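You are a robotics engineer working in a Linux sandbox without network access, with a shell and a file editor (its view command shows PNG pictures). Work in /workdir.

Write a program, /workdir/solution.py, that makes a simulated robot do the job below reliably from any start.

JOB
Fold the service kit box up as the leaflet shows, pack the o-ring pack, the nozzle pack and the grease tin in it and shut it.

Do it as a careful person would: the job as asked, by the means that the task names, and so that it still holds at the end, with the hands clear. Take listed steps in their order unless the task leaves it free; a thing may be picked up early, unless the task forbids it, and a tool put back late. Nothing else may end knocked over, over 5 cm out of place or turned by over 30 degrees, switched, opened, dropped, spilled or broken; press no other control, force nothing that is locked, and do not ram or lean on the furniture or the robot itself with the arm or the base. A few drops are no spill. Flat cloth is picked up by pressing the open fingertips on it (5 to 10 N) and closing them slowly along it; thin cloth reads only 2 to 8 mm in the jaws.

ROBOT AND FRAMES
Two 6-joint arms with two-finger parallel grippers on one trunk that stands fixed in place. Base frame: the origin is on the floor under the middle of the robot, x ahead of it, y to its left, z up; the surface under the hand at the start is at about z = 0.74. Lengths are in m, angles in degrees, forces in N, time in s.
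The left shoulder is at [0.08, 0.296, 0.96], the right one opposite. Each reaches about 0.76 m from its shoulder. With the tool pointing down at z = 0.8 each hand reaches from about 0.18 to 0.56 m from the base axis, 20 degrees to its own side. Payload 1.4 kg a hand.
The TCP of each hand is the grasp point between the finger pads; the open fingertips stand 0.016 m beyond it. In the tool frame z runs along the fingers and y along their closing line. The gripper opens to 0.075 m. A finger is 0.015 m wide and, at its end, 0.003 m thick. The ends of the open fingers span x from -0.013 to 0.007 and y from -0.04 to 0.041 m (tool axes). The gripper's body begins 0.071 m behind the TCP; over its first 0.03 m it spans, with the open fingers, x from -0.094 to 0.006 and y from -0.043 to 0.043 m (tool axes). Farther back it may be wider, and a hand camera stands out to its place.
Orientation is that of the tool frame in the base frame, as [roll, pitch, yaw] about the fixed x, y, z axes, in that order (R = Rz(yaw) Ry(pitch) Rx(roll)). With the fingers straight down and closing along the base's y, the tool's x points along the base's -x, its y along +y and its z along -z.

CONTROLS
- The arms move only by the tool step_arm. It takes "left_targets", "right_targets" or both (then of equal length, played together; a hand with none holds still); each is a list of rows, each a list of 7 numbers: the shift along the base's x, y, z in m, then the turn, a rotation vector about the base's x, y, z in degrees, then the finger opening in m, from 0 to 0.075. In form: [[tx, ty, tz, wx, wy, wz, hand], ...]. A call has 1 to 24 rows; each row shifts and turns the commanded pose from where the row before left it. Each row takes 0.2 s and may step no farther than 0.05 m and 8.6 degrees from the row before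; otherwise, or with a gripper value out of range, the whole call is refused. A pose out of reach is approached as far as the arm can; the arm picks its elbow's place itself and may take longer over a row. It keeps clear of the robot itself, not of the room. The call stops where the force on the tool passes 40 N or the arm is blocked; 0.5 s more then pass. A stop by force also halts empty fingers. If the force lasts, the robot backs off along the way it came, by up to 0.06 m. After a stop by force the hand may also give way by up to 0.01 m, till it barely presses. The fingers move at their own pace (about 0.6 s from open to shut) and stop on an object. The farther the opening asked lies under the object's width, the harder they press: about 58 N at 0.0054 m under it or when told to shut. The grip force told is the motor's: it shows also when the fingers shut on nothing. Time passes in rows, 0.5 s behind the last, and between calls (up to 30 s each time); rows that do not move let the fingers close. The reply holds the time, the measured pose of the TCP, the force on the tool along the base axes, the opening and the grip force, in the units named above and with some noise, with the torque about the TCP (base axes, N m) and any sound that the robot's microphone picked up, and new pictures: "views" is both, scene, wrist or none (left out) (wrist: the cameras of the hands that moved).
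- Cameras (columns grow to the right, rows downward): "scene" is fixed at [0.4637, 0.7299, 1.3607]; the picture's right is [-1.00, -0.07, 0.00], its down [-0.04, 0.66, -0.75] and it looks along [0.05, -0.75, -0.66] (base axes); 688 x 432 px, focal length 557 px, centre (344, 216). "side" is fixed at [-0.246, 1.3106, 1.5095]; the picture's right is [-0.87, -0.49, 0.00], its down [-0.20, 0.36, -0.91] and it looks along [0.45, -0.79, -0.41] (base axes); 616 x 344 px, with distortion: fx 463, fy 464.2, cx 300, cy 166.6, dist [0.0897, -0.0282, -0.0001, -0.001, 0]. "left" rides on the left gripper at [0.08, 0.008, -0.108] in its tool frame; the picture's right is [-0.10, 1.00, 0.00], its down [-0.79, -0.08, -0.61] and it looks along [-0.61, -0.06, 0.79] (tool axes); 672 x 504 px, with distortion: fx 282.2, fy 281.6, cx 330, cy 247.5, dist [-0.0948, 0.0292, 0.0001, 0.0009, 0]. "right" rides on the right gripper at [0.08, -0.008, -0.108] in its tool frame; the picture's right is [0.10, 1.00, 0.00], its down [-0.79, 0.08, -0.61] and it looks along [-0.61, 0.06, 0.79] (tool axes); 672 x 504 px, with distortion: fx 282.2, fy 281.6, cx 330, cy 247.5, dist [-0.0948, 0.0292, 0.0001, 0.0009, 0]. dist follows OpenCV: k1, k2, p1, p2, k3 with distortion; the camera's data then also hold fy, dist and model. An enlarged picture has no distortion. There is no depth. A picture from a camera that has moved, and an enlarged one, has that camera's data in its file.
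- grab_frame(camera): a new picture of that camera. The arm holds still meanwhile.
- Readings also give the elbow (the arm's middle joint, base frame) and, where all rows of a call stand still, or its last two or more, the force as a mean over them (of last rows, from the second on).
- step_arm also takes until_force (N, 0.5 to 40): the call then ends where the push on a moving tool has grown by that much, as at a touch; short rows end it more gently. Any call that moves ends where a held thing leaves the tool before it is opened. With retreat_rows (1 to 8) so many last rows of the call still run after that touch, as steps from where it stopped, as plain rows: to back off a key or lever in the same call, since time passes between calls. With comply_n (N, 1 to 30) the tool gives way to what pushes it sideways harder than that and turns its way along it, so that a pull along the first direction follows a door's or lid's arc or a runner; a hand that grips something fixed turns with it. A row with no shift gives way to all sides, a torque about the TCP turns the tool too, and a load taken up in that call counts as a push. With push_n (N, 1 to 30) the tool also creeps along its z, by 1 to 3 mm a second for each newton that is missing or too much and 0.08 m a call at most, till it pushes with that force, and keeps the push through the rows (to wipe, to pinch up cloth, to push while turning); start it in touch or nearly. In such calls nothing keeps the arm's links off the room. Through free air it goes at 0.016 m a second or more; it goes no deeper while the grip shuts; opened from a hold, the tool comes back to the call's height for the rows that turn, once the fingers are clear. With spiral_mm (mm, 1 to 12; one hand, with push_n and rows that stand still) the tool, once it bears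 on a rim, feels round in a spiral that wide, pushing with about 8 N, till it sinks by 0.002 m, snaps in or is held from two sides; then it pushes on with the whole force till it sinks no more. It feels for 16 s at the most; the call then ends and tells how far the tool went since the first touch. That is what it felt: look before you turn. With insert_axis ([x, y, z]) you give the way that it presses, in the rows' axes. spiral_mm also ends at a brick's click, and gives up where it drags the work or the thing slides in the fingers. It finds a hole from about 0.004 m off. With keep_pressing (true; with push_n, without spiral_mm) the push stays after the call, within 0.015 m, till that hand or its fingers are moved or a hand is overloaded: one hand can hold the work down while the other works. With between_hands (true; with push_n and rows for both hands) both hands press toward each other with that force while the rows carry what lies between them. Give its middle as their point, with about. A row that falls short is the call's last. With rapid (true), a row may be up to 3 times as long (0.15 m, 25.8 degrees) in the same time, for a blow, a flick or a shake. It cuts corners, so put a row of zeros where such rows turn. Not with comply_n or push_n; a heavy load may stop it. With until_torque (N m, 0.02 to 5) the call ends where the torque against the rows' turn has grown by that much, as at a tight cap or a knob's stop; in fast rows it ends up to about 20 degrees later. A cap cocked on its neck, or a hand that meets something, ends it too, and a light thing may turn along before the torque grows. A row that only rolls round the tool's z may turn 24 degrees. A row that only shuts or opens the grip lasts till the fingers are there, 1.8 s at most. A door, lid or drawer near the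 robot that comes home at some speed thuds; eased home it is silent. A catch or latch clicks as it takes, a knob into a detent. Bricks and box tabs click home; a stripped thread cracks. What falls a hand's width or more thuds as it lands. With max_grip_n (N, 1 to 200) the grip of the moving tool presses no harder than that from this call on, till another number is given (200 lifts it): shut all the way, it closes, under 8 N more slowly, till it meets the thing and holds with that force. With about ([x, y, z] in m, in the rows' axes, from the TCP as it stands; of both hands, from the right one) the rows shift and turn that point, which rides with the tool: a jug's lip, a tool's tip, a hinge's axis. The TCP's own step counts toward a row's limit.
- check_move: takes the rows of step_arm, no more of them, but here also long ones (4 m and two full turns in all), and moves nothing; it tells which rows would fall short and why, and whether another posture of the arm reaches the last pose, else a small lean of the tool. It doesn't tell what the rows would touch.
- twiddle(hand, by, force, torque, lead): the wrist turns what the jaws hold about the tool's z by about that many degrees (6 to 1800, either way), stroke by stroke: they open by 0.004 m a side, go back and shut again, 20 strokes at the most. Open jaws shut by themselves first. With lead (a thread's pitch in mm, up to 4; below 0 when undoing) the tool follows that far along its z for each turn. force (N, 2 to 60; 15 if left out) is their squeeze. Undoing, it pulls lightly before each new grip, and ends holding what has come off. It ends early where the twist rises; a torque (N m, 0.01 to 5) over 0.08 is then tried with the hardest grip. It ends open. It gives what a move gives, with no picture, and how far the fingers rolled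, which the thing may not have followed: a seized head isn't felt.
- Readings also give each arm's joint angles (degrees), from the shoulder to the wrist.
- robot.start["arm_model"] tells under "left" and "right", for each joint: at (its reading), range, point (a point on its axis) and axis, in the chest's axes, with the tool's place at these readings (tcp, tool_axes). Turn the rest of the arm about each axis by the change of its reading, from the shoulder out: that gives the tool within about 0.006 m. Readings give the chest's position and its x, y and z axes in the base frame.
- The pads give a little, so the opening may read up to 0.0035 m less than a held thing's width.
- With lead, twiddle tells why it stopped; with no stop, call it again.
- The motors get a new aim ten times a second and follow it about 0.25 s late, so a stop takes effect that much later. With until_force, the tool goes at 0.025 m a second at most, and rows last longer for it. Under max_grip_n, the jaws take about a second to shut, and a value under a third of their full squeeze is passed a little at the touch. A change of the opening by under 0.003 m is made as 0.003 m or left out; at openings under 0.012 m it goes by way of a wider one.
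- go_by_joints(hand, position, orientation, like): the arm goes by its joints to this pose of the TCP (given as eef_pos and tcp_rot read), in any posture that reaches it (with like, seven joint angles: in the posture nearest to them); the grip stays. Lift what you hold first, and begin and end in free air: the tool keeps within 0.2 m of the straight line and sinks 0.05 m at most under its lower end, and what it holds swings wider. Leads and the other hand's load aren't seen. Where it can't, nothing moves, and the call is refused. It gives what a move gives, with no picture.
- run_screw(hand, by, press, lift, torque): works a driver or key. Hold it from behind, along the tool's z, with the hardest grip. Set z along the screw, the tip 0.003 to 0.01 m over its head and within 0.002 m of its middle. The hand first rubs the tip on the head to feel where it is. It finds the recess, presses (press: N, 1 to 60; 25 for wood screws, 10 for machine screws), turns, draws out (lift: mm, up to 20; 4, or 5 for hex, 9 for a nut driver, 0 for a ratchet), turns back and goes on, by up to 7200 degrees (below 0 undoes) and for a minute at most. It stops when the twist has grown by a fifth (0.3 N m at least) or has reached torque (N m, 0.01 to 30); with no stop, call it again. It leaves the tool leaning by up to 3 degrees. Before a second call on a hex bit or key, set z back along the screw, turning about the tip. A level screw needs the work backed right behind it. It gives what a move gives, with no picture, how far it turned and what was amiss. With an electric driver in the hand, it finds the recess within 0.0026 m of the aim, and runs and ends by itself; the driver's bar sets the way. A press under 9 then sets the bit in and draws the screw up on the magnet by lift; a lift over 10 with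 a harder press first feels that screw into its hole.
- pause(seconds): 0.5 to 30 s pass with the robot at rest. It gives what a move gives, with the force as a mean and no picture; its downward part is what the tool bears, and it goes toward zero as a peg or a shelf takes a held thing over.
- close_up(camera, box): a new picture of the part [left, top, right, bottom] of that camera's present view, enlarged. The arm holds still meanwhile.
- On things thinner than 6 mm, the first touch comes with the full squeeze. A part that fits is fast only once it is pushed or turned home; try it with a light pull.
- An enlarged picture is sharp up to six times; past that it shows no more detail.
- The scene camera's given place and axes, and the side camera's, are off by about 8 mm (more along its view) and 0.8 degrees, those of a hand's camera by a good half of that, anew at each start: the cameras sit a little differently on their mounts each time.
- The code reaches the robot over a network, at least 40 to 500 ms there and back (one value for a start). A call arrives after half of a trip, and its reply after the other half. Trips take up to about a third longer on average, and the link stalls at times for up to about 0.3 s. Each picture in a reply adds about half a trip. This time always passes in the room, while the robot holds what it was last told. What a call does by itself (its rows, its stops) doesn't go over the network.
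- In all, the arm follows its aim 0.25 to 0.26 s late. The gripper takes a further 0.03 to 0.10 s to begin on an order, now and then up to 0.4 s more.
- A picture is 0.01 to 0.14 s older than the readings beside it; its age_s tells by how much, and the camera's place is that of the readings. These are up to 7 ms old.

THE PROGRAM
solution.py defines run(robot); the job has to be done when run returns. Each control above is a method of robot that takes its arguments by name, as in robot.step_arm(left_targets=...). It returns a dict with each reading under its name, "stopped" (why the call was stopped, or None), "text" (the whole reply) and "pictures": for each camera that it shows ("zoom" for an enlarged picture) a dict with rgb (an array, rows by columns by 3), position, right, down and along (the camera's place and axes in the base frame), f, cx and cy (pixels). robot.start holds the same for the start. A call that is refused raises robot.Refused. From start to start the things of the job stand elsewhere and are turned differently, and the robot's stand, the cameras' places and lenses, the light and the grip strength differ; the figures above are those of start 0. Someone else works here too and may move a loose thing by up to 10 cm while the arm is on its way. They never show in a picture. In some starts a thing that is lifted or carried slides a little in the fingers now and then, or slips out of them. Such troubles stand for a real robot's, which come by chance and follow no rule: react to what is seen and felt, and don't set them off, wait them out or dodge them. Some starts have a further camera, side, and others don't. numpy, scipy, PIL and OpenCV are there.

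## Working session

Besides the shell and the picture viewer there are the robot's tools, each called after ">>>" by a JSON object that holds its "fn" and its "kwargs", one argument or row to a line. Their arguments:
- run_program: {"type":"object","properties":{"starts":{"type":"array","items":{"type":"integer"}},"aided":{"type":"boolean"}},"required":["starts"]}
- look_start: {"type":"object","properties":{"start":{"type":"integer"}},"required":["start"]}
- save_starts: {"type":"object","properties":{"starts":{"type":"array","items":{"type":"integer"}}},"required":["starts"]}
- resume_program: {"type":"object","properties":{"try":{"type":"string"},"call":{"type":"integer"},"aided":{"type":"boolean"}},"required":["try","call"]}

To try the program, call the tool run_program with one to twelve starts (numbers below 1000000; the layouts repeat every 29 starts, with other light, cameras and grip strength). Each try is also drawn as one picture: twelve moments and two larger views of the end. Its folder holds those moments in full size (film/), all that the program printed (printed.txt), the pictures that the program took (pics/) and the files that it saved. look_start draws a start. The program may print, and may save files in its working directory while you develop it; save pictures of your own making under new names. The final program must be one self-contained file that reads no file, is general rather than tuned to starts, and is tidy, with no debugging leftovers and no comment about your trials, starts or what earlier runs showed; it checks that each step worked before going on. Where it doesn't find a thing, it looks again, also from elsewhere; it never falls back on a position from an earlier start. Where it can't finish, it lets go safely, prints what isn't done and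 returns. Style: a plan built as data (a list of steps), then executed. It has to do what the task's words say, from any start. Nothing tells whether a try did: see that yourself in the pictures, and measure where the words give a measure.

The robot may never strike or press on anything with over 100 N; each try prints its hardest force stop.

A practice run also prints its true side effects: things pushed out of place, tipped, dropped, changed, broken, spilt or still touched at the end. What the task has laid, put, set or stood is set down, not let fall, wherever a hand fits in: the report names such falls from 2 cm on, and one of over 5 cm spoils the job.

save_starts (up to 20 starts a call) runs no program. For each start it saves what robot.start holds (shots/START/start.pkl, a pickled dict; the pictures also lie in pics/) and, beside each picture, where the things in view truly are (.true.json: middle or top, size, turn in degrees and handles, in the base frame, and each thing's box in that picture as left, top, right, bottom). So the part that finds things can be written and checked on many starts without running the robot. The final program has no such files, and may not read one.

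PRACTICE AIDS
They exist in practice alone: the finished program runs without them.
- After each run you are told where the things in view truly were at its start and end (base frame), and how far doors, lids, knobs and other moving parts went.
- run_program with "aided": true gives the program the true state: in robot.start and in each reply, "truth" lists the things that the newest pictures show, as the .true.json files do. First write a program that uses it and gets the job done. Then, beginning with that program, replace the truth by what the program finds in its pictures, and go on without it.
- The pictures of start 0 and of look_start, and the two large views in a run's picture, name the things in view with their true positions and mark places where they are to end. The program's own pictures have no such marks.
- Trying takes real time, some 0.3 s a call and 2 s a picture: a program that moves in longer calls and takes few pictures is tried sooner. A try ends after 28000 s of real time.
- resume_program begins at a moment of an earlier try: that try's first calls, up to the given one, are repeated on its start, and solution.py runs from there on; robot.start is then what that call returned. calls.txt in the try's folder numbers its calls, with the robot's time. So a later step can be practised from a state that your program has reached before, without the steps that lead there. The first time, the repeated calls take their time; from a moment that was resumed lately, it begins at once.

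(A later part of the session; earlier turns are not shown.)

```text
truly, parts that move: service kit box lid turns from 90 (shut) to 0 (open) degrees: -0 at the start, -0 to -0 on the way, -0 at the end; service kit box lid flap turns from 90 (shut) to 0 (open) degrees: 0 at the start, 0 to 0 on the way, 0 at the end; service kit box back wall turns from 90 (shut) to 0 (open) degrees: -0 at the start, -0 to -0 on the way, -0 at the end; service kit box left lid wing turns from 90 (shut) to 0 (open) degrees: 0 at the start, 0 to 0 on the way, 0 at the end; service kit box right lid wing turns from 90 (shut) to 0 (open) degrees: 0 at the start, 0 to 0 on the way, 0 at the end; service kit box left front ear turns from 90 (shut) to 0 (open) degrees: -0 at the start, -0 to -0 on the way, -0 at the end; service kit box left side turns from 90 (shut) to 0 (open) degrees: 0 at the start, 0 to 0 on the way, 0 at the end; service kit box left back ear turns from 90 (shut) to 0 (open) degrees: 0 at the start, 0 to 0 on the way, 0 at the end
Trouble while trying to find the blank: no camera shows the blank
Trouble while trying to find the blank: no camera shows the blank
Trouble while trying to find the blank: no camera shows the blank
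Trouble while trying to find the blank: no camera shows the blank
Trouble while trying to find the blank: no camera shows the blank
Giving up: cannot find the blank. Not done: find the blank; find the things to pack; lay the blank straight; calibrate close to the blank; lift the right side; lift the left side; stand the right side up; stand the left side up; fold the left front ear in; fold the left back ear in; fold the right front ear in; fold the right back ear in; turn the front to the left; lift the front wall; bend the front wall's top; lock the front wall; raise the back wall and fold the left wing; fold the right wing; fold the tuck; pack the o-ring pack; pack the nozzle pack; pack the grease tin; shut the box; press the lid home

start 23: the program ran to its end; ended at 1895 s after 906 calls; force stops 0; side effects: none; picture: runs/108_start23/film.png
truly, at the start (base frame, m): service kit box middle [0.409, -0.129, 0.741], turned -74.0 degrees; o-ring pack middle [0.319, 0.102, 0.749], turned 43.0 degrees; service kit box inside top [0.411, -0.128, 0.743], turned -74.0 degrees; nozzle pack middle [0.552, -0.305, 0.749], turned -44.0 degrees; grease tin middle [0.35, -0.383, 0.749], turned -162.0 degrees; service kit box left front ear middle [0.288, -0.051, 0.741], turned to -0.0 degrees (shut 90.0, open 0.0); service kit box right front ear middle [0.349, -0.26, 0.741], turned to -0.0 degrees (shut 90.0, open 0.0); service kit box left side middle [0.378, -0.024, 0.741], turned to 0.0 degrees (shut 90.0, open 0.0); service kit box right side middle [0.44, -0.234, 0.741], turned to 0.0 degrees (shut 90.0, open 0.0); service kit box front wall middle [0.321, -0.155, 0.741], turned to -0.0 degrees (shut 90.0, open 0.0); service kit box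 wall top middle [0.296, -0.162, 0.741], turned to -0.0 degrees (shut 90.0, open 0.0); service kit box inner wall middle [0.272, -0.169, 0.741], turned to 0.0 degrees (shut 90.0, open 0.0); service kit box left back ear middle [0.466, 0.001, 0.741], turned to 0.0 degrees (shut 90.0, open 0.0); service kit box right back ear middle [0.527, -0.208, 0.741], turned to 0.0 degrees (shut 90.0, open 0.0); service kit box back wall middle [0.497, -0.103, 0.741], turned to -0.0 degrees (shut 90.0, open 0.0); service kit box left lid wing middle [0.555, 0.017, 0.741], turned to 0.0 degrees (shut 90.0, open 0.0)
truly, at the end (base frame, m): service kit box middle [0.37, 0.034, 0.741], turned -178.0 degrees; o-ring pack middle [0.393, 0.039, 0.752], turned 0.0 degrees; service kit box inside top [0.37, 0.032, 0.743], turned -178.0 degrees; nozzle pack middle [0.395, -0.01, 0.752], turned 9.0 degrees; grease tin middle [0.321, 0.004, 0.752], turned -162.0 degrees; service kit box lid flap middle [0.373, -0.023, 0.914], turned to 33.5 degrees (shut 90.0, open 0.0); service kit box right lid wing middle [0.288, -0.036, 0.838], turned to 78.9 degrees (shut 90.0, open 0.0); service kit box lid middle [0.374, -0.05, 0.839], turned to 51.2 degrees (shut 90.0, open 0.0); service kit box wall top middle [0.368, 0.1, 0.787], turned to 90.4 degrees (shut 90.0, open 0.0); service kit box right front ear middle [0.31, 0.097, 0.764], turned to 89.6 degrees (shut 90.0, open 0.0); service kit box front wall middle [0.368, 0.103, 0.764], turned to 89.4 degrees (shut 90.0, open 0.0); service kit box inner wall middle [0.368, 0.096, 0.764], turned to 88.7 degrees (shut 90.0, open 0.0); service kit box right back ear middle [0.312, -0.035, 0.764], turned to 89.1 degrees (shut 90.0, open 0.0); service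 kit box back wall middle [0.374, -0.05, 0.759], turned to 51.2 degrees (shut 90.0, open 0.0); service kit box left lid wing middle [0.455, -0.029, 0.838], turned to 88.4 degrees (shut 90.0, open 0.0); service kit box left front ear middle [0.425, 0.102, 0.763], turned to 89.6 degrees (shut 90.0, open 0.0)
truly, parts that move: service kit box left front ear turns from 90 (shut) to 0 (open) degrees: -0 at the start, -6.7 to 158.7 on the way, 89.6 at the end; service kit box right front ear turns from 90 (shut) to 0 (open) degrees: -0 at the start, -7.4 to 156.7 on the way, 89.6 at the end; service kit box left side turns from 90 (shut) to 0 (open) degrees: 0 at the start, -0.1 to 139.3 on the way, 91.1 at the end; service kit box right side turns from 90 (shut) to 0 (open) degrees: 0 at the start, -0.1 to 139.8 on the way, 89.3 at the end; service kit box front wall turns from 90 (shut) to 0 (open) degrees: -0 at the start, -0.2 to 90.6 on the way, 89.4 at the end; service kit box wall top turns from 90 (shut) to 0 (open) degrees: -0 at the start, -0 to 108.5 on the way, 90.4 at the end; service kit box inner wall turns from 90 (shut) to 0 (open) degrees: 0 at the start, 0 to 110.9 on the way, 88.7 at the end; service kit box left back ear turns from 90 (shut) to 0 (open) degrees: 0 at the start, -6.8 to 151.9 on the way, 89.1 at the end
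Trouble while trying to shut the box: the tuck does not go in behind the front wall
Trouble while trying to shut the box: the lid has gone down ahead of the tuck
Trouble while trying to shut the box: the lid has gone down ahead of the tuck
Trouble while trying to shut the box: the tray has slipped from under the left hand
Giving up: cannot shut the box. Not done: shut the box; press the lid home

start 24: the program ran to its end; ended at 1486 s after 797 calls; force stops 0; side effects: none; picture: runs/108_start24/film.png
truly, at the start (base frame, m): service kit box middle [0.368, 0.022, 0.741], turned -57.0 degrees; o-ring pack middle [0.469, 0.294, 0.749], turned -82.0 degrees; service kit box inside top [0.37, 0.023, 0.743], turned -57.0 degrees; nozzle pack middle [0.582, -0.167, 0.749], turned 171.0 degrees; grease tin middle [0.408, -0.25, 0.749], turned 169.0 degrees; service kit box right front ear middle [0.349, -0.121, 0.741], turned to -0.0 degrees (shut 90.0, open 0.0); service kit box right side middle [0.428, -0.069, 0.741], turned to 0.0 degrees (shut 90.0, open 0.0); service kit box wall top middle [0.27, -0.042, 0.741], turned to -0.0 degrees (shut 90.0, open 0.0); service kit box front wall middle [0.292, -0.028, 0.741], turned to -0.0 degrees (shut 90.0, open 0.0); service kit box inner wall middle [0.249, -0.056, 0.741], turned to 0.0 degrees (shut 90.0, open 0.0); service kit box left front ear middle [0.23, 0.062, 0.741], turned to -0.0 degrees (shut 90.0, open 0.0); service kit box left side middle [0.309, 0.114, 0.741], turned to 0.0 degrees (shut 90.0, open 0.0); service kit box right back ear middle [0.504, -0.019, 0.741], turned to 0.0 degrees (shut 90.0, open 0.0); service kit box left back ear middle [0.385, 0.163, 0.741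], turned to 0.0 degrees (shut 90.0, open 0.0); service kit box back wall middle [0.445, 0.072, 0.741], turned to -0.0 degrees (shut 90.0, open 0.0); service kit box left lid wing middle [0.466, 0.204, 0.741], turned to 0.0 degrees (shut 90.0, open 0.0)
truly, at the end (base frame, m): service kit box middle [0.375, 0.041, 0.741], turned -180.0 degrees; o-ring pack middle [0.406, 0.065, 0.752], turned 0.0 degrees; service kit box inside top [0.375, 0.039, 0.743], turned -180.0 degrees; nozzle pack middle [0.401, 0.01, 0.752], turned -180.0 degrees; grease tin middle [0.328, 0.038, 0.752], turned 168.0 degrees; service kit box wall top middle [0.375, 0.107, 0.787], turned to 87.0 degrees (shut 90.0, open 0.0); service kit box right front ear middle [0.317, 0.107, 0.764], turned to 89.6 degrees (shut 90.0, open 0.0); service kit box front wall middle [0.375, 0.111, 0.764], turned to 89.3 degrees (shut 90.0, open 0.0); service kit box inner wall middle [0.375, 0.103, 0.765], turned to 92.1 degrees (shut 90.0, open 0.0); service kit box lid flap middle [0.375, 0.099, 0.763], turned to 84.7 degrees (shut 90.0, open 0.0); service kit box left front ear middle [0.433, 0.107, 0.764], turned to 89.6 degrees (shut 90.0, open 0.0); service kit box right back ear middle [0.314, -0.025, 0.764], turned to 89.4 degrees (shut 90.0, open 0.0); service kit box right side middle [0.288, 0.041, 0.764], turned to 89.7 degrees (shut 90.0, open 0.0); service kit box right lid wing middle [0.292, 0.036, 0.767], turned to 87.8 degrees (shut 90.0, open 0.0); service kit box lid middle [0.375, 0.034, 0.784], turned to 94.9 degrees (shut 90.0, open 0.0); service kit box back wall middle [0.375, -0.029, 0.764], turned to 87.3 degrees (shut 90.0, open 0.0)
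truly, parts that move: service kit box right front ear turns from 90 (shut) to 0 (open) degrees: -0 at the start, -7.5 to 154 on the way, 89.6 at the end; service kit box right side turns from 90 (shut) to 0 (open) degrees: 0 at the start, -0.1 to 139.8 on the way, 89.7 at the end; service kit box wall top turns from 90 (shut) to 0 (open) degrees: -0 at the start, -0.4 to 110.8 on the way, 87 at the end; service kit box front wall turns from 90 (shut) to 0 (open) degrees: -0 at the start, -0.4 to 90.7 on the way, 89.3 at the end; service kit box inner wall turns from 90 (shut) to 0 (open) degrees: 0 at the start, 0 to 105.2 on the way, 92.1 at the end; service kit box left front ear turns from 90 (shut) to 0 (open) degrees: -0 at the start, -7.2 to 159.1 on the way, 89.6 at the end; service kit box left side turns from 90 (shut) to 0 (open) degrees: 0 at the start, -0.1 to 139.7 on the way, 89 at the end; service kit box right back ear turns from 90 (shut) to 0 (open) degrees: 0 at the start, -7.8 to 151.2 on the way, 89.4 at the end
Trouble while trying to shut the box: the tuck does not go in behind the front wall
The box is folded, packed and shut.

start 25: the program ran to its end; ended at 1498 s after 773 calls; force stops 0; side effects: none; picture: runs/108_start25/film.png
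truly, at the start (base frame, m): service kit box middle [0.349, 0.025, 0.741], turned -111.0 degrees; o-ring pack middle [0.402, 0.218, 0.749], turned -149.0 degrees; service kit box inside top [0.351, 0.025, 0.743], turned -111.0 degrees; nozzle pack middle [0.516, -0.292, 0.749], turned -161.0 degrees; grease tin middle [0.415, -0.199, 0.749], turned 14.0 degrees; service kit box right side middle [0.31, -0.076, 0.741], turned to 0.0 degrees (shut 90.0, open 0.0); service kit box left front ear middle [0.301, 0.161, 0.741], turned to -0.0 degrees (shut 90.0, open 0.0); service kit box front wall middle [0.264, 0.059, 0.741], turned to -0.0 degrees (shut 90.0, open 0.0); service kit box wall top middle [0.24, 0.068, 0.741], turned to -0.0 degrees (shut 90.0, open 0.0); service kit box right back ear middle [0.395, -0.109, 0.741], turned to 0.0 degrees (shut 90.0, open 0.0); service kit box left side middle [0.389, 0.127, 0.741], turned to 0.0 degrees (shut 90.0, open 0.0); service kit box inner wall middle [0.216, 0.077, 0.741], turned to 0.0 degrees (shut 90.0, open 0.0); service kit box right front ear middle [0.222, -0.042, 0.741], turned to -0.0 degrees (shut 90.0, open 0.0); service kit box back wall middle [0.435, -0.008, 0.741], turned to -0.0 degrees (shut 90.0, open 0.0); service kit box left back ear middle [0.474, 0.094, 0.741], turned to 0.0 degrees (shut 90.0, open 0.0); service kit box right lid wing middle [0.482, -0.133, 0.741], turned to 0.0 degrees (shut 90.0, open 0.0)
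truly, at the end (base frame, m): service kit box middle [0.35, 0.039, 0.741], turned -178.0 degrees; o-ring pack middle [0.375, 0.066, 0.752], turned -178.0 degrees; service kit box inside top [0.35, 0.037, 0.743], turned -178.0 degrees; nozzle pack middle [0.377, 0.01, 0.752], turned -178.0 degrees; grease tin middle [0.304, 0.035, 0.752], turned 13.0 degrees; service kit box wall top middle [0.348, 0.105, 0.786], turned to 91.7 degrees (shut 90.0, open 0.0); service kit box right front ear middle [0.29, 0.102, 0.764], turned to 89.6 degrees (shut 90.0, open 0.0); service kit box front wall middle [0.348, 0.108, 0.764], turned to 89.3 degrees (shut 90.0, open 0.0); service kit box inner wall middle [0.348, 0.101, 0.764], turned to 87.4 degrees (shut 90.0, open 0.0); service kit box lid flap middle [0.348, 0.097, 0.762], turned to 87.5 degrees (shut 90.0, open 0.0); service kit box left front ear middle [0.406, 0.106, 0.764], turned to 89.6 degrees (shut 90.0, open 0.0); adjusting knob middle [0.455, -0.57, 0.853], turned -90.0 degrees; service kit box right back ear middle [0.291, -0.029, 0.764], turned to 89.7 degrees (shut 90.0, open 0.0); service kit box right side middle [0.264, 0.036, 0.764], turned to 89.5 degrees (shut 90.0, open 0.0); service kit box right lid wing middle [0.268, 0.033, 0.766], turned to 87.8 degrees (shut 90.0, open 0.0); folded work t-shirt middle [0.428, 0.553, 0.769], turned -89.0 degrees
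truly, parts that move: service kit box right side turns from 90 (shut) to 0 (open) degrees: 0 at the start, -0.1 to 139.6 on the way, 89.5 at the end; service kit box left front ear turns from 90 (shut) to 0 (open) degrees: -0 at the start, -6.6 to 157.3 on the way, 89.6 at the end; service kit box front wall turns from 90 (shut) to 0 (open) degrees: -0 at the start, -0.1 to 90.7 on the way, 89.3 at the end; service kit box wall top turns from 90 (shut) to 0 (open) degrees: -0 at the start, -0.1 to 110 on the way, 91.7 at the end; service kit box right back ear turns from 90 (shut) to 0 (open) degrees: 0 at the start, -7.3 to 150.8 on the way, 89.7 at the end; service kit box left side turns from 90 (shut) to 0 (open) degrees: 0 at the start, -0.1 to 139.1 on the way, 89.4 at the end; service kit box inner wall turns from 90 (shut) to 0 (open) degrees: 0 at the start, 0 to 103.3 on the way, 87.4 at the end; service kit box right front ear turns from 90 (shut) to 0 (open) degrees: -0 at the start, -7 to 157.9 on the way, 89.6 at the end
The box is folded, packed and shut.

start 26: the program ran to its end; ended at 1380 s after 731 calls; force stops 0; side effects: none; picture: runs/108_start26/film.png
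truly, at the start (base frame, m): service kit box middle [0.422, -0.134, 0.741], turned -66.0 degrees; o-ring pack middle [0.401, 0.07, 0.749], turned -126.0 degrees; service kit box inside top [0.423, -0.133, 0.743], turned -66.0 degrees; nozzle pack middle [0.538, -0.338, 0.749], turned 121.0 degrees; grease tin middle [0.369, -0.359, 0.749], turned -141.0 degrees; service kit box left front ear middle [0.291, -0.072, 0.741], turned to -0.0 degrees (shut 90.0, open 0.0); service kit box right front ear middle [0.38, -0.272, 0.741], turned to -0.0 degrees (shut 90.0, open 0.0); service kit box left side middle [0.378, -0.034, 0.741], turned to 0.0 degrees (shut 90.0, open 0.0); service kit box front wall middle [0.338, -0.171, 0.741], turned to -0.0 degrees (shut 90.0, open 0.0); service kit box right side middle [0.466, -0.234, 0.741], turned to 0.0 degrees (shut 90.0, open 0.0); service kit box wall top middle [0.314, -0.182, 0.741], turned to -0.0 degrees (shut 90.0, open 0.0); service kit box inner wall middle [0.291, -0.192, 0.741], turned to 0.0 degrees (shut 90.0, open 0.0); service kit box left back ear middle [0.461, 0.002, 0.741], turned to 0.0 degrees (shut 90.0, open 0.0); service kit box back wall middle [0.506, -0.097, 0.741], turned to -0.0 degrees (shut 90.0, open 0.0); adjusting knob middle [0.455, -0.67, 0.853], turned -90.0 degrees; service kit box right back ear middle [0.549, -0.197, 0.741], turned to 0.0 degrees (shut 90.0, open 0.0)
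truly, at the end (base frame, m): service kit box middle [0.359, 0.028, 0.741], turned -180.0 degrees; o-ring pack middle [0.388, 0.052, 0.752], turned 180.0 degrees; service kit box inside top [0.359, 0.027, 0.743], turned -180.0 degrees; nozzle pack middle [0.386, 0.001, 0.752], turned -180.0 degrees; grease tin middle [0.309, 0.027, 0.752], turned -140.0 degrees; folded work t-shirt middle [0.429, 0.453, 0.769], turned -89.0 degrees; service kit box wall top middle [0.358, 0.094, 0.787], turned to 88.7 degrees (shut 90.0, open 0.0); service kit box right front ear middle [0.3, 0.094, 0.764], turned to 89.6 degrees (shut 90.0, open 0.0); folded work t-shirt middle [0.436, 0.456, 0.749], turned -91.0 degrees; service kit box front wall middle [0.358, 0.098, 0.764], turned to 89.3 degrees (shut 90.0, open 0.0); service kit box inner wall middle [0.358, 0.091, 0.765], turned to 90.4 degrees (shut 90.0, open 0.0); service kit box lid flap middle [0.358, 0.087, 0.762], turned to 87.4 degrees (shut 90.0, open 0.0); service kit box left front ear middle [0.417, 0.094, 0.764], turned to 89.6 degrees (shut 90.0, open 0.0); service kit box right back ear middle [0.298, -0.038, 0.764], turned to 89.7 degrees (shut 90.0, open 0.0); service kit box right side middle [0.272, 0.028, 0.764], turned to 89.4 degrees (shut 90.0, open 0.0); service kit box right lid wing middle [0.276, 0.025, 0.766], turned to 87.6 degrees (shut 90.0, open 0.0)
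truly, parts that move: service kit box left front ear turns from 90 (shut) to 0 (open) degrees: -0 at the start, -6.7 to 157.8 on the way, 89.6 at the end; service kit box right front ear turns from 90 (shut) to 0 (open) degrees: -0 at the start, -7.3 to 152.5 on the way, 89.6 at the end; service kit box left side turns from 90 (shut) to 0 (open) degrees: 0 at the start, -0.1 to 139.1 on the way, 89.1 at the end; service kit box front wall turns from 90 (shut) to 0 (open) degrees: -0 at the start, -0 to 90.6 on the way, 89.3 at the end; service kit box right side turns from 90 (shut) to 0 (open) degrees: 0 at the start, -0.1 to 139.8 on the way, 89.4 at the end; service kit box wall top turns from 90 (shut) to 0 (open) degrees: -0 at the start, -0.1 to 109.7 on the way, 88.7 at the end; service kit box inner wall turns from 90 (shut) to 0 (open) degrees: 0 at the start, 0 to 110.2 on the way, 90.4 at the end; service kit box left back ear turns from 90 (shut) to 0 (open) degrees: 0 at the start, -6.8 to 152.8 on the way, 89.7 at the end
The box is folded, packed and shut.

start 27: the program ran to its end; ended at 34 s after 26 calls; force stops 0; side effects: none; picture: runs/108_start27/film.png
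truly, at the start (base frame, m): service kit box middle [0.492, -0.016, 0.741], turned 97.0 degrees; o-ring pack middle [0.367, 0.171, 0.749], turned 141.0 degrees; service kit box inside top [0.491, -0.016, 0.743], turned 97.0 degrees; nozzle pack middle [0.536, -0.361, 0.749], turned 149.0 degrees; grease tin middle [0.425, -0.223, 0.749], turned 165.0 degrees; adjusting knob middle [0.455, -0.62, 0.853], turned -90.0 degrees; service kit box right lid wing middle [0.301, 0.061, 0.741], turned to 0.0 degrees (shut 90.0, open 0.0); service kit box right back ear middle [0.389, 0.082, 0.741], turned to 0.0 degrees (shut 90.0, open 0.0); service kit box lid middle [0.315, -0.037, 0.741], turned to 0.0 degrees (shut 90.0, open 0.0); service kit box back wall middle [0.401, -0.027, 0.741], turned to -0.0 degrees (shut 90.0, open 0.0); service kit box right side middle [0.48, 0.092, 0.741], turned to 0.0 degrees (shut 90.0, open 0.0); service kit box lid flap middle [0.234, -0.046, 0.741], turned to 0.0 degrees (shut 90.0, open 0.0); scrap dish middle [0.335, -0.77, 0.752], turned -90.0 degrees; service kit box left lid wing middle [0.324, -0.135, 0.741], turned to 0.0 degrees (shut 90.0, open 0.0); service kit box left back ear middle [0.414, -0.135, 0.741], turned to 0.0 degrees (shut 90.0, open 0.0); service kit box right front ear middle [0.573, 0.103, 0.741], turned to -0.0 degrees (shut 90.0, open 0.0)
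truly, at the end (base frame, m): service kit box middle [0.492, -0.016, 0.741], turned 97.0 degrees; o-ring pack middle [0.367, 0.171, 0.749], turned 141.0 degrees; service kit box inside top [0.491, -0.016, 0.743], turned 97.0 degrees; nozzle pack middle [0.536, -0.361, 0.749], turned 149.0 degrees; grease tin middle [0.425, -0.223, 0.749], turned 165.0 degrees; service kit box left lid wing middle [0.324, -0.135, 0.741], turned to 0.0 degrees (shut 90.0, open 0.0); service kit box left back ear middle [0.414, -0.135, 0.741], turned to 0.0 degrees (shut 90.0, open 0.0); service kit box right lid wing middle [0.301, 0.061, 0.741], turned to 0.0 degrees (shut 90.0, open 0.0); service kit box right back ear middle [0.389, 0.082, 0.741], turned to 0.0 degrees (shut 90.0, open 0.0); service kit box lid flap middle [0.234, -0.046, 0.741], turned to 0.0 degrees (shut 90.0, open 0.0); service kit box lid middle [0.315, -0.037, 0.741], turned to 0.0 degrees (shut 90.0, open 0.0); service kit box back wall middle [0.401, -0.027, 0.741], turned to -0.0 degrees (shut 90.0, open 0.0); service kit box right side middle [0.48, 0.092, 0.741], turned to 0.0 degrees (shut 90.0, open 0.0); service kit box left side middle [0.505, -0.124, 0.741], turned to 0.0 degrees (shut 90.0, open 0.0); folded work t-shirt middle [0.429, 0.503, 0.769], turned -89.0 degrees; folded work t-shirt middle [0.436, 0.506, 0.749], turned -91.0 degrees
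truly, parts that move: service kit box right lid wing turns from 90 (shut) to 0 (open) degrees: 0 at the start, 0 to 0 on the way, 0 at the end; service kit box right back ear turns from 90 (shut) to 0 (open) degrees: 0 at the start, 0 to 0 on the way, 0 at the end; service kit box lid turns from 90 (shut) to 0 (open) degrees: 0 at the start, 0 to 0 on the way, 0 at the end; service kit box back wall turns from 90 (shut) to 0 (open) degrees: -0 at the start, -0 to -0 on the way, -0 at the end; service kit box right side turns from 90 (shut) to 0 (open) degrees: 0 at the start, 0 to 0 on the way, 0 at the end; service kit box lid flap turns from 90 (shut) to 0 (open) degrees: 0 at the start, 0 to 0 on the way, 0 at the end; service kit box left lid wing turns from 90 (shut) to 0 (open) degrees: 0 at the start, 0 to 0 on the way, 0 at the end; service kit box left back ear turns from 90 (shut) to 0 (open) degrees: 0 at the start, 0 to 0 on the way, 0 at the end
Trouble while trying to find the blank: no camera shows the blank
Trouble while trying to find the blank: no camera shows the blank
Trouble while trying to find the blank: no camera shows the blank
Trouble while trying to find the blank: no camera shows the blank
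Trouble while trying to find the blank: no camera shows the blank
Giving up: cannot find the blank. Not done: find the blank; find the things to pack; lay the blank straight; calibrate close to the blank; lift the right side; lift the left side; stand the right side up; stand the left side up; fold the left front ear in; fold the left back ear in; fold the right front ear in; fold the right back ear in; turn the front to the left; lift the front wall; bend the front wall's top; lock the front wall; raise the back wall and fold the left wing; fold the right wing; fold the tuck; pack the o-ring pack; pack the nozzle pack; pack the grease tin; shut the box; press the lid home

start 28: the program ran to its end; ended at 1831 s after 944 calls; force stops 0; side effects: none; picture: runs/108_start28/film.png
truly, at the start (base frame, m): service kit box middle [0.472, 0.046, 0.741], turned -104.0 degrees; o-ring pack middle [0.459, 0.23, 0.749], turned -92.0 degrees; service kit box inside top [0.474, 0.046, 0.743], turned -104.0 degrees; nozzle pack middle [0.52, -0.284, 0.749], turned 130.0 degrees; grease tin middle [0.333, -0.115, 0.749], turned -13.0 degrees; service kit box inner wall middle [0.333, 0.08, 0.741], turned to 0.0 degrees (shut 90.0, open 0.0); service kit box wall top middle [0.358, 0.074, 0.741], turned to -0.0 degrees (shut 90.0, open 0.0); service kit box left front ear middle [0.406, 0.175, 0.741], turned to -0.0 degrees (shut 90.0, open 0.0); service kit box front wall middle [0.383, 0.068, 0.741], turned to -0.0 degrees (shut 90.0, open 0.0); service kit box right front ear middle [0.355, -0.037, 0.741], turned to -0.0 degrees (shut 90.0, open 0.0); service kit box right side middle [0.446, -0.06, 0.741], turned to 0.0 degrees (shut 90.0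, open 0.0); service kit box left side middle [0.498, 0.153, 0.741], turned to 0.0 degrees (shut 90.0, open 0.0); service kit box right back ear middle [0.535, -0.081, 0.741], turned to 0.0 degrees (shut 90.0, open 0.0); service kit box left back ear middle [0.586, 0.131, 0.741], turned to 0.0 degrees (shut 90.0, open 0.0); service kit box right lid wing middle [0.625, -0.092, 0.741], turned to 0.0 degrees (shut 90.0, open 0.0); service kit box back wall middle [0.561, 0.025, 0.741], turned to -0.0 degrees (shut 90.0, open 0.0)
truly, at the end (base frame, m): service kit box middle [0.373, 0.022, 0.741], turned 180.0 degrees; o-ring pack middle [0.406, 0.042, 0.752], turned 178.0 degrees; service kit box inside top [0.373, 0.021, 0.743], turned 180.0 degrees; nozzle pack middle [0.395, -0.008, 0.752], turned -176.0 degrees; grease tin middle [0.323, 0.016, 0.752], turned -12.0 degrees; service kit box lid flap middle [0.373, -0.032, 0.915], turned to 27.0 degrees (shut 90.0, open 0.0); service kit box right lid wing middle [0.291, -0.042, 0.838], turned to 87.5 degrees (shut 90.0, open 0.0); service kit box lid middle [0.373, -0.059, 0.839], turned to 52.3 degrees (shut 90.0, open 0.0); service kit box wall top middle [0.374, 0.088, 0.787], turned to 89.7 degrees (shut 90.0, open 0.0); service kit box right front ear middle [0.315, 0.088, 0.764], turned to 89.6 degrees (shut 90.0, open 0.0); service kit box front wall middle [0.374, 0.092, 0.764], turned to 89.3 degrees (shut 90.0, open 0.0); service kit box inner wall middle [0.374, 0.084, 0.764], turned to 89.4 degrees (shut 90.0, open 0.0); service kit box right back ear middle [0.312, -0.044, 0.764], turned to 88.3 degrees (shut 90.0, open 0.0); service kit box left front ear middle [0.432, 0.088, 0.764], turned to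 89.6 degrees (shut 90.0, open 0.0); service kit box back wall middle [0.373, -0.061, 0.759], turned to 51.5 degrees (shut 90.0, open 0.0); service kit box left lid wing middle [0.456, -0.043, 0.838], turned to 87.4 degrees (shut 90.0, open 0.0)
truly, parts that move: service kit box inner wall turns from 90 (shut) to 0 (open) degrees: 0 at the start, 0 to 110.1 on the way, 89.4 at the end; service kit box wall top turns from 90 (shut) to 0 (open) degrees: -0 at the start, -0 to 109.1 on the way, 89.7 at the end; service kit box left front ear turns from 90 (shut) to 0 (open) degrees: -0 at the start, -6.7 to 151.4 on the way, 89.6 at the end; service kit box front wall turns from 90 (shut) to 0 (open) degrees: -0 at the start, -0 to 90.5 on the way, 89.3 at the end; service kit box right front ear turns from 90 (shut) to 0 (open) degrees: -0 at the start, -6.1 to 155.5 on the way, 89.6 at the end; service kit box right side turns from 90 (shut) to 0 (open) degrees: 0 at the start, -0.1 to 138.8 on the way, 89.2 at the end; service kit box left side turns from 90 (shut) to 0 (open) degrees: 0 at the start, -0.1 to 139.4 on the way, 89.2 at the end; service kit box right back ear turns from 90 (shut) to 0 (open) degrees: 0 at the start, -6.3 to 153.6 on the way, 88.3 at the end
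Trouble while trying to shut the box: the lid has gone down ahead of the tuck
Trouble while trying to shut the box: the tuck does not go in behind the front wall
Giving up: cannot shut the box. Not done: shut the box; press the lid home

start 118: the program ran to its end; ended at 1667 s after 823 calls; force stops 0; side effects: none; picture: runs/108_start118/film.png
truly, at the start (base frame, m): service kit box middle [0.372, -0.001, 0.741], turned -94.0 degrees; o-ring pack middle [0.489, 0.231, 0.749], turned -163.0 degrees; service kit box inside top [0.374, -0.001, 0.743], turned -94.0 degrees; nozzle pack middle [0.469, -0.18, 0.749], turned 25.0 degrees; grease tin middle [0.334, -0.26, 0.749], turned -130.0 degrees; service kit box left front ear middle [0.287, 0.115, 0.741], turned to -0.0 degrees (shut 90.0, open 0.0); service kit box left side middle [0.381, 0.108, 0.741], turned to 0.0 degrees (shut 90.0, open 0.0); service kit box front wall middle [0.281, 0.006, 0.741], turned to -0.0 degrees (shut 90.0, open 0.0); service kit box right side middle [0.364, -0.11, 0.741], turned to 0.0 degrees (shut 90.0, open 0.0); service kit box wall top middle [0.255, 0.008, 0.741], turned to -0.0 degrees (shut 90.0, open 0.0); service kit box inner wall middle [0.23, 0.009, 0.741], turned to 0.0 degrees (shut 90.0, open 0.0); service kit box right front ear middle [0.27, -0.103, 0.741], turned to -0.0 degrees (shut 90.0, open 0.0); service kit box left back ear middle [0.471, 0.101, 0.741], turned to 0.0 degrees (shut 90.0, open 0.0); service kit box right back ear middle [0.455, -0.117, 0.741], turned to 0.0 degrees (shut 90.0, open 0.0); service kit box back wall middle [0.464, -0.008, 0.741], turned to -0.0 degrees (shut 90.0, open 0.0); service kit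 box right lid wing middle [0.546, -0.113, 0.741], turned to 0.0 degrees (shut 90.0, open 0.0)
truly, at the end (base frame, m): service kit box middle [0.365, 0.032, 0.741], turned -179.0 degrees; o-ring pack middle [0.397, 0.056, 0.752], turned -180.0 degrees; service kit box inside top [0.365, 0.03, 0.743], turned -179.0 degrees; nozzle pack middle [0.392, 0.004, 0.752], turned 1.0 degrees; grease tin middle [0.32, 0.029, 0.752], turned -129.0 degrees; service kit box wall top middle [0.364, 0.098, 0.787], turned to 84.4 degrees (shut 90.0, open 0.0); service kit box right front ear middle [0.306, 0.097, 0.764], turned to 89.6 degrees (shut 90.0, open 0.0); adjusting knob middle [0.405, -0.57, 0.853], turned -90.0 degrees; service kit box front wall middle [0.364, 0.101, 0.764], turned to 89.4 degrees (shut 90.0, open 0.0); service kit box inner wall middle [0.364, 0.094, 0.765], turned to 94.7 degrees (shut 90.0, open 0.0); service kit box lid flap middle [0.364, 0.089, 0.763], turned to 85.2 degrees (shut 90.0, open 0.0); folded work t-shirt middle [0.379, 0.553, 0.769], turned -89.0 degrees; service kit box left front ear middle [0.422, 0.098, 0.764], turned to 89.6 degrees (shut 90.0, open 0.0); folded work t-shirt middle [0.386, 0.556, 0.749], turned -91.0 degrees; service kit box right back ear middle [0.305, -0.035, 0.764], turned to 90.2 degrees (shut 90.0, open 0.0); service kit box right side middle [0.279, 0.03, 0.764], turned to 89.6 degrees (shut 90.0, open 0.0)
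truly, parts that move: service kit box left front ear turns from 90 (shut) to 0 (open) degrees: -0 at the start, -6.7 to 153.9 on the way, 89.6 at the end; service kit box left side turns from 90 (shut) to 0 (open) degrees: 0 at the start, -0.1 to 139.4 on the way, 88.9 at the end; service kit box front wall turns from 90 (shut) to 0 (open) degrees: -0 at the start, -0 to 90.7 on the way, 89.4 at the end; service kit box right side turns from 90 (shut) to 0 (open) degrees: 0 at the start, -0.1 to 139.8 on the way, 89.6 at the end; service kit box wall top turns from 90 (shut) to 0 (open) degrees: -0 at the start, -0.4 to 98.4 on the way, 84.4 at the end; service kit box inner wall turns from 90 (shut) to 0 (open) degrees: 0 at the start, -0.9 to 107 on the way, 94.7 at the end; service kit box right front ear turns from 90 (shut) to 0 (open) degrees: -0 at the start, -7.5 to 153 on the way, 89.6 at the end; service kit box left back ear turns from 90 (shut) to 0 (open) degrees: 0 at the start, -6.9 to 152.9 on the way, 90.3 at the end
The box is folded, packed and shut.

start 210: the program ran to its end; ended at 1691 s after 809 calls; force stops 0; side effects: none; picture: runs/108_start210/film.png
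truly, at the start (base frame, m): service kit box middle [0.386, 0.095, 0.741], turned -74.0 degrees; o-ring pack middle [0.287, 0.27, 0.749], turned -124.0 degrees; service kit box inside top [0.388, 0.095, 0.743], turned -74.0 degrees; nozzle pack middle [0.427, -0.148, 0.749], turned -170.0 degrees; grease tin middle [0.398, -0.226, 0.749], turned 71.0 degrees; service kit box left front ear middle [0.266, 0.174, 0.741], turned to -0.0 degrees (shut 90.0, open 0.0); service kit box front wall middle [0.298, 0.07, 0.741], turned to -0.0 degrees (shut 90.0, open 0.0); service kit box wall top middle [0.273, 0.063, 0.741], turned to -0.0 degrees (shut 90.0, open 0.0); service kit box left side middle [0.357, 0.2, 0.741], turned to 0.0 degrees (shut 90.0, open 0.0); service kit box inner wall middle [0.249, 0.056, 0.741], turned to 0.0 degrees (shut 90.0, open 0.0); service kit box right front ear middle [0.325, -0.036, 0.741], turned to -0.0 degrees (shut 90.0, open 0.0); service kit box right side middle [0.416, -0.01, 0.741], turned to 0.0 degrees (shut 90.0, open 0.0); service kit box left back ear middle [0.445, 0.224, 0.741], turned to 0.0 degrees (shut 90.0, open 0.0); service kit box back wall middle [0.475, 0.12, 0.741], turned to -0.0 degrees (shut 90.0, open 0.0); service kit box right back ear middle [0.504, 0.015, 0.741], turned to 0.0 degrees (shut 90.0, open 0.0); service kit box left lid wing middle [0.534, 0.239, 0.741], turned to 0.0 degrees (shut 90.0, open 0.0)
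truly, at the end (base frame, m): service kit box middle [0.36, 0.027, 0.741], turned -180.0 degrees; o-ring pack middle [0.387, 0.051, 0.752], turned -180.0 degrees; service kit box inside top [0.36, 0.025, 0.743], turned -180.0 degrees; nozzle pack middle [0.39, -0.002, 0.752], turned -179.0 degrees; grease tin middle [0.311, 0.024, 0.752], turned 129.0 degrees; adjusting knob middle [0.455, -0.52, 0.853], turned -90.0 degrees; service kit box wall top middle [0.359, 0.093, 0.787], turned to 87.5 degrees (shut 90.0, open 0.0); service kit box right front ear middle [0.301, 0.092, 0.764], turned to 89.6 degrees (shut 90.0, open 0.0); service kit box front wall middle [0.359, 0.096, 0.764], turned to 89.3 degrees (shut 90.0, open 0.0); service kit box inner wall middle [0.359, 0.089, 0.765], turned to 91.6 degrees (shut 90.0, open 0.0); service kit box lid flap middle [0.359, 0.085, 0.762], turned to 87.3 degrees (shut 90.0, open 0.0); service kit box left front ear middle [0.417, 0.093, 0.764], turned to 89.6 degrees (shut 90.0, open 0.0); service kit box right back ear middle [0.299, -0.04, 0.764], turned to 89.6 degrees (shut 90.0, open 0.0); service kit box right side middle [0.273, 0.026, 0.764], turned to 89.4 degrees (shut 90.0, open 0.0); service kit box right lid wing middle [0.277, 0.023, 0.766], turned to 87.6 degrees (shut 90.0, open 0.0); service kit box back wall middle [0.36, -0.042, 0.764], turned to 90.1 degrees (shut 90.0, open 0.0)
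truly, parts that move: service kit box left front ear turns from 90 (shut) to 0 (open) degrees: -0 at the start, -6.7 to 153.4 on the way, 89.6 at the end; service kit box front wall turns from 90 (shut) to 0 (open) degrees: -0 at the start, -0.1 to 90.6 on the way, 89.3 at the end; service kit box wall top turns from 90 (shut) to 0 (open) degrees: -0 at the start, -0.5 to 108 on the way, 87.5 at the end; service kit box left side turns from 90 (shut) to 0 (open) degrees: 0 at the start, 0 to 139.4 on the way, 89 at the end; service kit box inner wall turns from 90 (shut) to 0 (open) degrees: 0 at the start, -0.1 to 110.8 on the way, 91.6 at the end; service kit box right front ear turns from 90 (shut) to 0 (open) degrees: -0 at the start, -6.7 to 152.4 on the way, 89.6 at the end; service kit box right side turns from 90 (shut) to 0 (open) degrees: 0 at the start, -0.1 to 139.3 on the way, 89.4 at the end; service kit box left back ear turns from 90 (shut) to 0 (open) degrees: 0 at the start, -6.8 to 149.7 on the way, 89.6 at the end
Trouble while trying to make room for folding: the grease tin is not held properly
The box is folded, packed and shut.

start 306: the program ran to its end; ended at 1398 s after 769 calls; force stops 0; side effects: none; picture: runs/108_start306/film.png
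truly, at the start (base frame, m): service kit box middle [0.456, -0.035, 0.741], turned -66.0 degrees; o-ring pack middle [0.359, 0.193, 0.749], turned 9.0 degrees; service kit box inside top [0.457, -0.035, 0.743], turned -66.0 degrees; nozzle pack middle [0.393, -0.253, 0.749], turned 35.0 degrees; grease tin middle [0.518, -0.24, 0.749], turned 90.0 degrees; service kit box right front ear middle [0.414, -0.173, 0.741], turned to -0.0 degrees (shut 90.0, open 0.0); service kit box inner wall middle [0.325, -0.093, 0.741], turned to 0.0 degrees (shut 90.0, open 0.0); service kit box wall top middle [0.348, -0.083, 0.741], turned to -0.0 degrees (shut 90.0, open 0.0); service kit box left front ear middle [0.326, 0.026, 0.741], turned to -0.0 degrees (shut 90.0, open 0.0); service kit box front wall middle [0.372, -0.073, 0.741], turned to -0.0 degrees (shut 90.0, open 0.0); service kit box right side middle [0.5, -0.135, 0.741], turned to 0.0 degrees (shut 90.0, open 0.0); service kit box left side middle [0.412, 0.064, 0.741], turned to 0.0 degrees (shut 90.0, open 0.0); service kit box left back ear middle [0.495, 0.101, 0.741], turned to 0.0 degrees (shut 90.0, open 0.0); service kit box right back ear middle [0.583, -0.098, 0.741], turned to 0.0 degrees (shut 90.0, open 0.0); service kit box back wall middle [0.54, 0.002, 0.741], turned to -0.0 degrees (shut 90.0, open 0.0); service kit box left lid wing middle [0.581, 0.128, 0.741], turned to 0.0 degrees (shut 90.0, open 0.0)
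truly, at the end (base frame, m): service kit box middle [0.362, 0.029, 0.741], turned -179.0 degrees; o-ring pack middle [0.394, 0.053, 0.752], turned 1.0 degrees; service kit box inside top [0.362, 0.027, 0.743], turned -179.0 degrees; nozzle pack middle [0.386, -0.001, 0.752], turned 1.0 degrees; grease tin middle [0.314, 0.026, 0.752], turned 76.0 degrees; service kit box wall top middle [0.361, 0.095, 0.787], turned to 82.7 degrees (shut 90.0, open 0.0); service kit box right front ear middle [0.302, 0.094, 0.764], turned to 89.6 degrees (shut 90.0, open 0.0); service kit box front wall middle [0.361, 0.098, 0.764], turned to 89.4 degrees (shut 90.0, open 0.0); folded work t-shirt middle [0.429, 0.503, 0.769], turned -89.0 degrees; service kit box inner wall middle [0.361, 0.091, 0.765], turned to 96.3 degrees (shut 90.0, open 0.0); service kit box lid flap middle [0.361, 0.087, 0.763], turned to 85.8 degrees (shut 90.0, open 0.0); folded work t-shirt middle [0.436, 0.506, 0.749], turned -91.0 degrees; service kit box left front ear middle [0.419, 0.096, 0.764], turned to 89.6 degrees (shut 90.0, open 0.0); service kit box right back ear middle [0.302, -0.038, 0.764], turned to 89.4 degrees (shut 90.0, open 0.0); service kit box right side middle [0.275, 0.027, 0.764], turned to 89.5 degrees (shut 90.0, open 0.0); service kit box right lid wing middle [0.279, 0.023, 0.767], turned to 87.9 degrees (shut 90.0, open 0.0)
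truly, parts that move: service kit box right front ear turns from 90 (shut) to 0 (open) degrees: -0 at the start, -7.7 to 154 on the way, 89.6 at the end; service kit box inner wall turns from 90 (shut) to 0 (open) degrees: 0 at the start, 0 to 110.6 on the way, 96.3 at the end; service kit box wall top turns from 90 (shut) to 0 (open) degrees: -0 at the start, -0.4 to 99.3 on the way, 82.7 at the end; service kit box left front ear turns from 90 (shut) to 0 (open) degrees: -0 at the start, -6.2 to 156.2 on the way, 89.6 at the end; service kit box front wall turns from 90 (shut) to 0 (open) degrees: -0 at the start, -0 to 90.7 on the way, 89.4 at the end; service kit box right side turns from 90 (shut) to 0 (open) degrees: 0 at the start, -0.1 to 139.9 on the way, 89.5 at the end; service kit box left side turns from 90 (shut) to 0 (open) degrees: 0 at the start, -0.1 to 138.9 on the way, 88.9 at the end; service kit box left back ear turns from 90 (shut) to 0 (open) degrees: 0 at the start, -6.4 to 152.5 on the way, 89.4 at the end
The box is folded, packed and shut.
```

```bash
cd /workdir; grep -n -A22 "def tuck_in" runs/095_start39/solution.py | cut -d- -f2-; cat tmp/g5.py; cd tmp; python3 g5.py 095 2>&1 | cut -c1-230 | head -40; ls ../runs/108_start28 ../runs/108_start28/film; ls ../runs/108_start28/pics | tail -30 | tr '\n' ' '
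```

```text
1575:    def tuck_in(self):
        """Push the tuck inward while the lid goes down, till it is behind the front wall."""
        angle, lid, here = self.box.angles["tuck"], self.lid_angle(), Way(self.arms["left"].T, 0.)
        self.rig.go("left", here, here.moved(-.04 * here.T[:3, 2]), self.on_tuck(angle, lid, 22, 25), self.on_tuck(angle, lid, 22, 5))
        self.rig.follow("left", [self.on_tuck(a, lid + 1, 22) for a in np.linspace(angle, 98, 4)[1:]], .03, .002, (3, 5, 2))
        for lid, radius in ((66, 23), (70, 24), (74, 24), (78, 19)):
            self.rig.move({"left": [self.on_tuck(102, lid, radius)], "right": [self.on_lid(lid, 90, 0, -2, 15)]}, .03)
            self.rig.follow("left", [self.on_tuck(102, lid, radius)], .03, .002, (3, 5, 2))
        self.rig.go("right", *[self.on_lid(a, 90, 0, -1, 15) for a in (81, 84)], speed=.04)
        if self.lid_angle() < 79:
            raise Trouble("the tuck does not go in behind the front wall")
        self.rig.go("left", Way(self.arms["left"].T, 0.), self.on_tuck(90, 74, 22, 30))
        self.rig.go("right", self.on_lid(90, 90, 0, 0, 12), self.on_lid(90, 90, 0, 5, 10), speed=.04)
        self.let_go("right")
        self.box.angles |= {"lid": 93, "back wall": 89, "tuck": 86}

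    def shut(self):
        self.pin("left", 0, 59, 60, 15, 49)
        self.lower_lid()
        self.tuck_in()


# ---------------------------------------------------------------- handling the things
import pickle,glob,sys,runpy,numpy as np
G=runpy.run_path('/workdir/solution.py'); globals().update({k:v for k,v in G.items() if not k.startswith('__') and k!='print'})
class U2(pickle.Unpickler):
    def find_class(s,m,n): return G[n] if n in G and not m.startswith(('numpy','scipy','builtins')) else super().find_class(m,n)
def trace(run,k=22):
    n,job=U2(open(f'/workdir/runs/{run}/ck_{k}.pkl','rb')).load()
    M,g=pickle.load(open(f'/workdir/runs/{run}/moves.pkl','rb'))
    for m in M:
        if m['n']<=n: continue
        a=job.arms[m['hand']]; a.q,a.side,a.opening=m['q'],m['side'],m['opening']
        yield job,m
if __name__=='__main__':
    for run in sys.argv[1:]:
        print('==',run)
        for job,m in trace(run):
            nm=[x for x in m['names'] if x in('lower_lid','tuck_in','pin','park')]
            if nm[:1]==['park']: break
            if nm[:1]==['tuck_in'] or nm[:1]==['lower_lid'] and job.lid_angle()>50 and job.tip('right',1)[1]>-10:
                print(m['n'],nm[0][:4],m['hand'][0],'l',job.tip('left').round(),'r',job.tip('right',1).round(),f'lid{job.lid_angle():.0f}','err',(m['err']*1000).round(),'push',m['push'].round())
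== 095
Traceback (most recent call last):
  File "/workdir/tmp/g5.py", line 15, in <module>
    for job,m in trace(run):
                 ~~~~~^^^^^
  File "/workdir/tmp/g5.py", line 6, in trace
    n,job=U2(open(f'/workdir/runs/{run}/ck_{k}.pkl','rb')).load()
             ~~~~^^^^^^^^^^^^^^^^^^^^^^^^^^^^^^^^^^^^^^^^
FileNotFoundError: [Errno 2] No such file or directory: '/workdir/runs/095/ck_22.pkl'
../runs/108_start28:
calls.txt
film
film.png
pics
printed.txt
solution.py

../runs/108_start28/film:
00_0s.png
01_45s.png
02_95s.png
03_159s.png
04_255s.png
05_393s.png
06_659s.png
07_820s.png
08_1010s.png
09_1245s.png
10_1534s.png
11_1831s.png
859_zoom.json 859_zoom.png 860_zoom.json 860_zoom.png 861_zoom.json 861_zoom.png 863_zoom.json 863_zoom.png 864_zoom.json 864_zoom.png 865_zoom.json 865_zoom.png 878_zoom.json 878_zoom.png 879_zoom.json 879_zoom.png 880_zoom.json 880_zoom.png 922_zoom.json 922_zoom.png 923_zoom.json 923_zoom.png 924_zoom.json 924_zoom.png 965_zoom.json 965_zoom.png 966_zoom.json 966_zoom.png 967_zoom.json 967_zoom.png 
```

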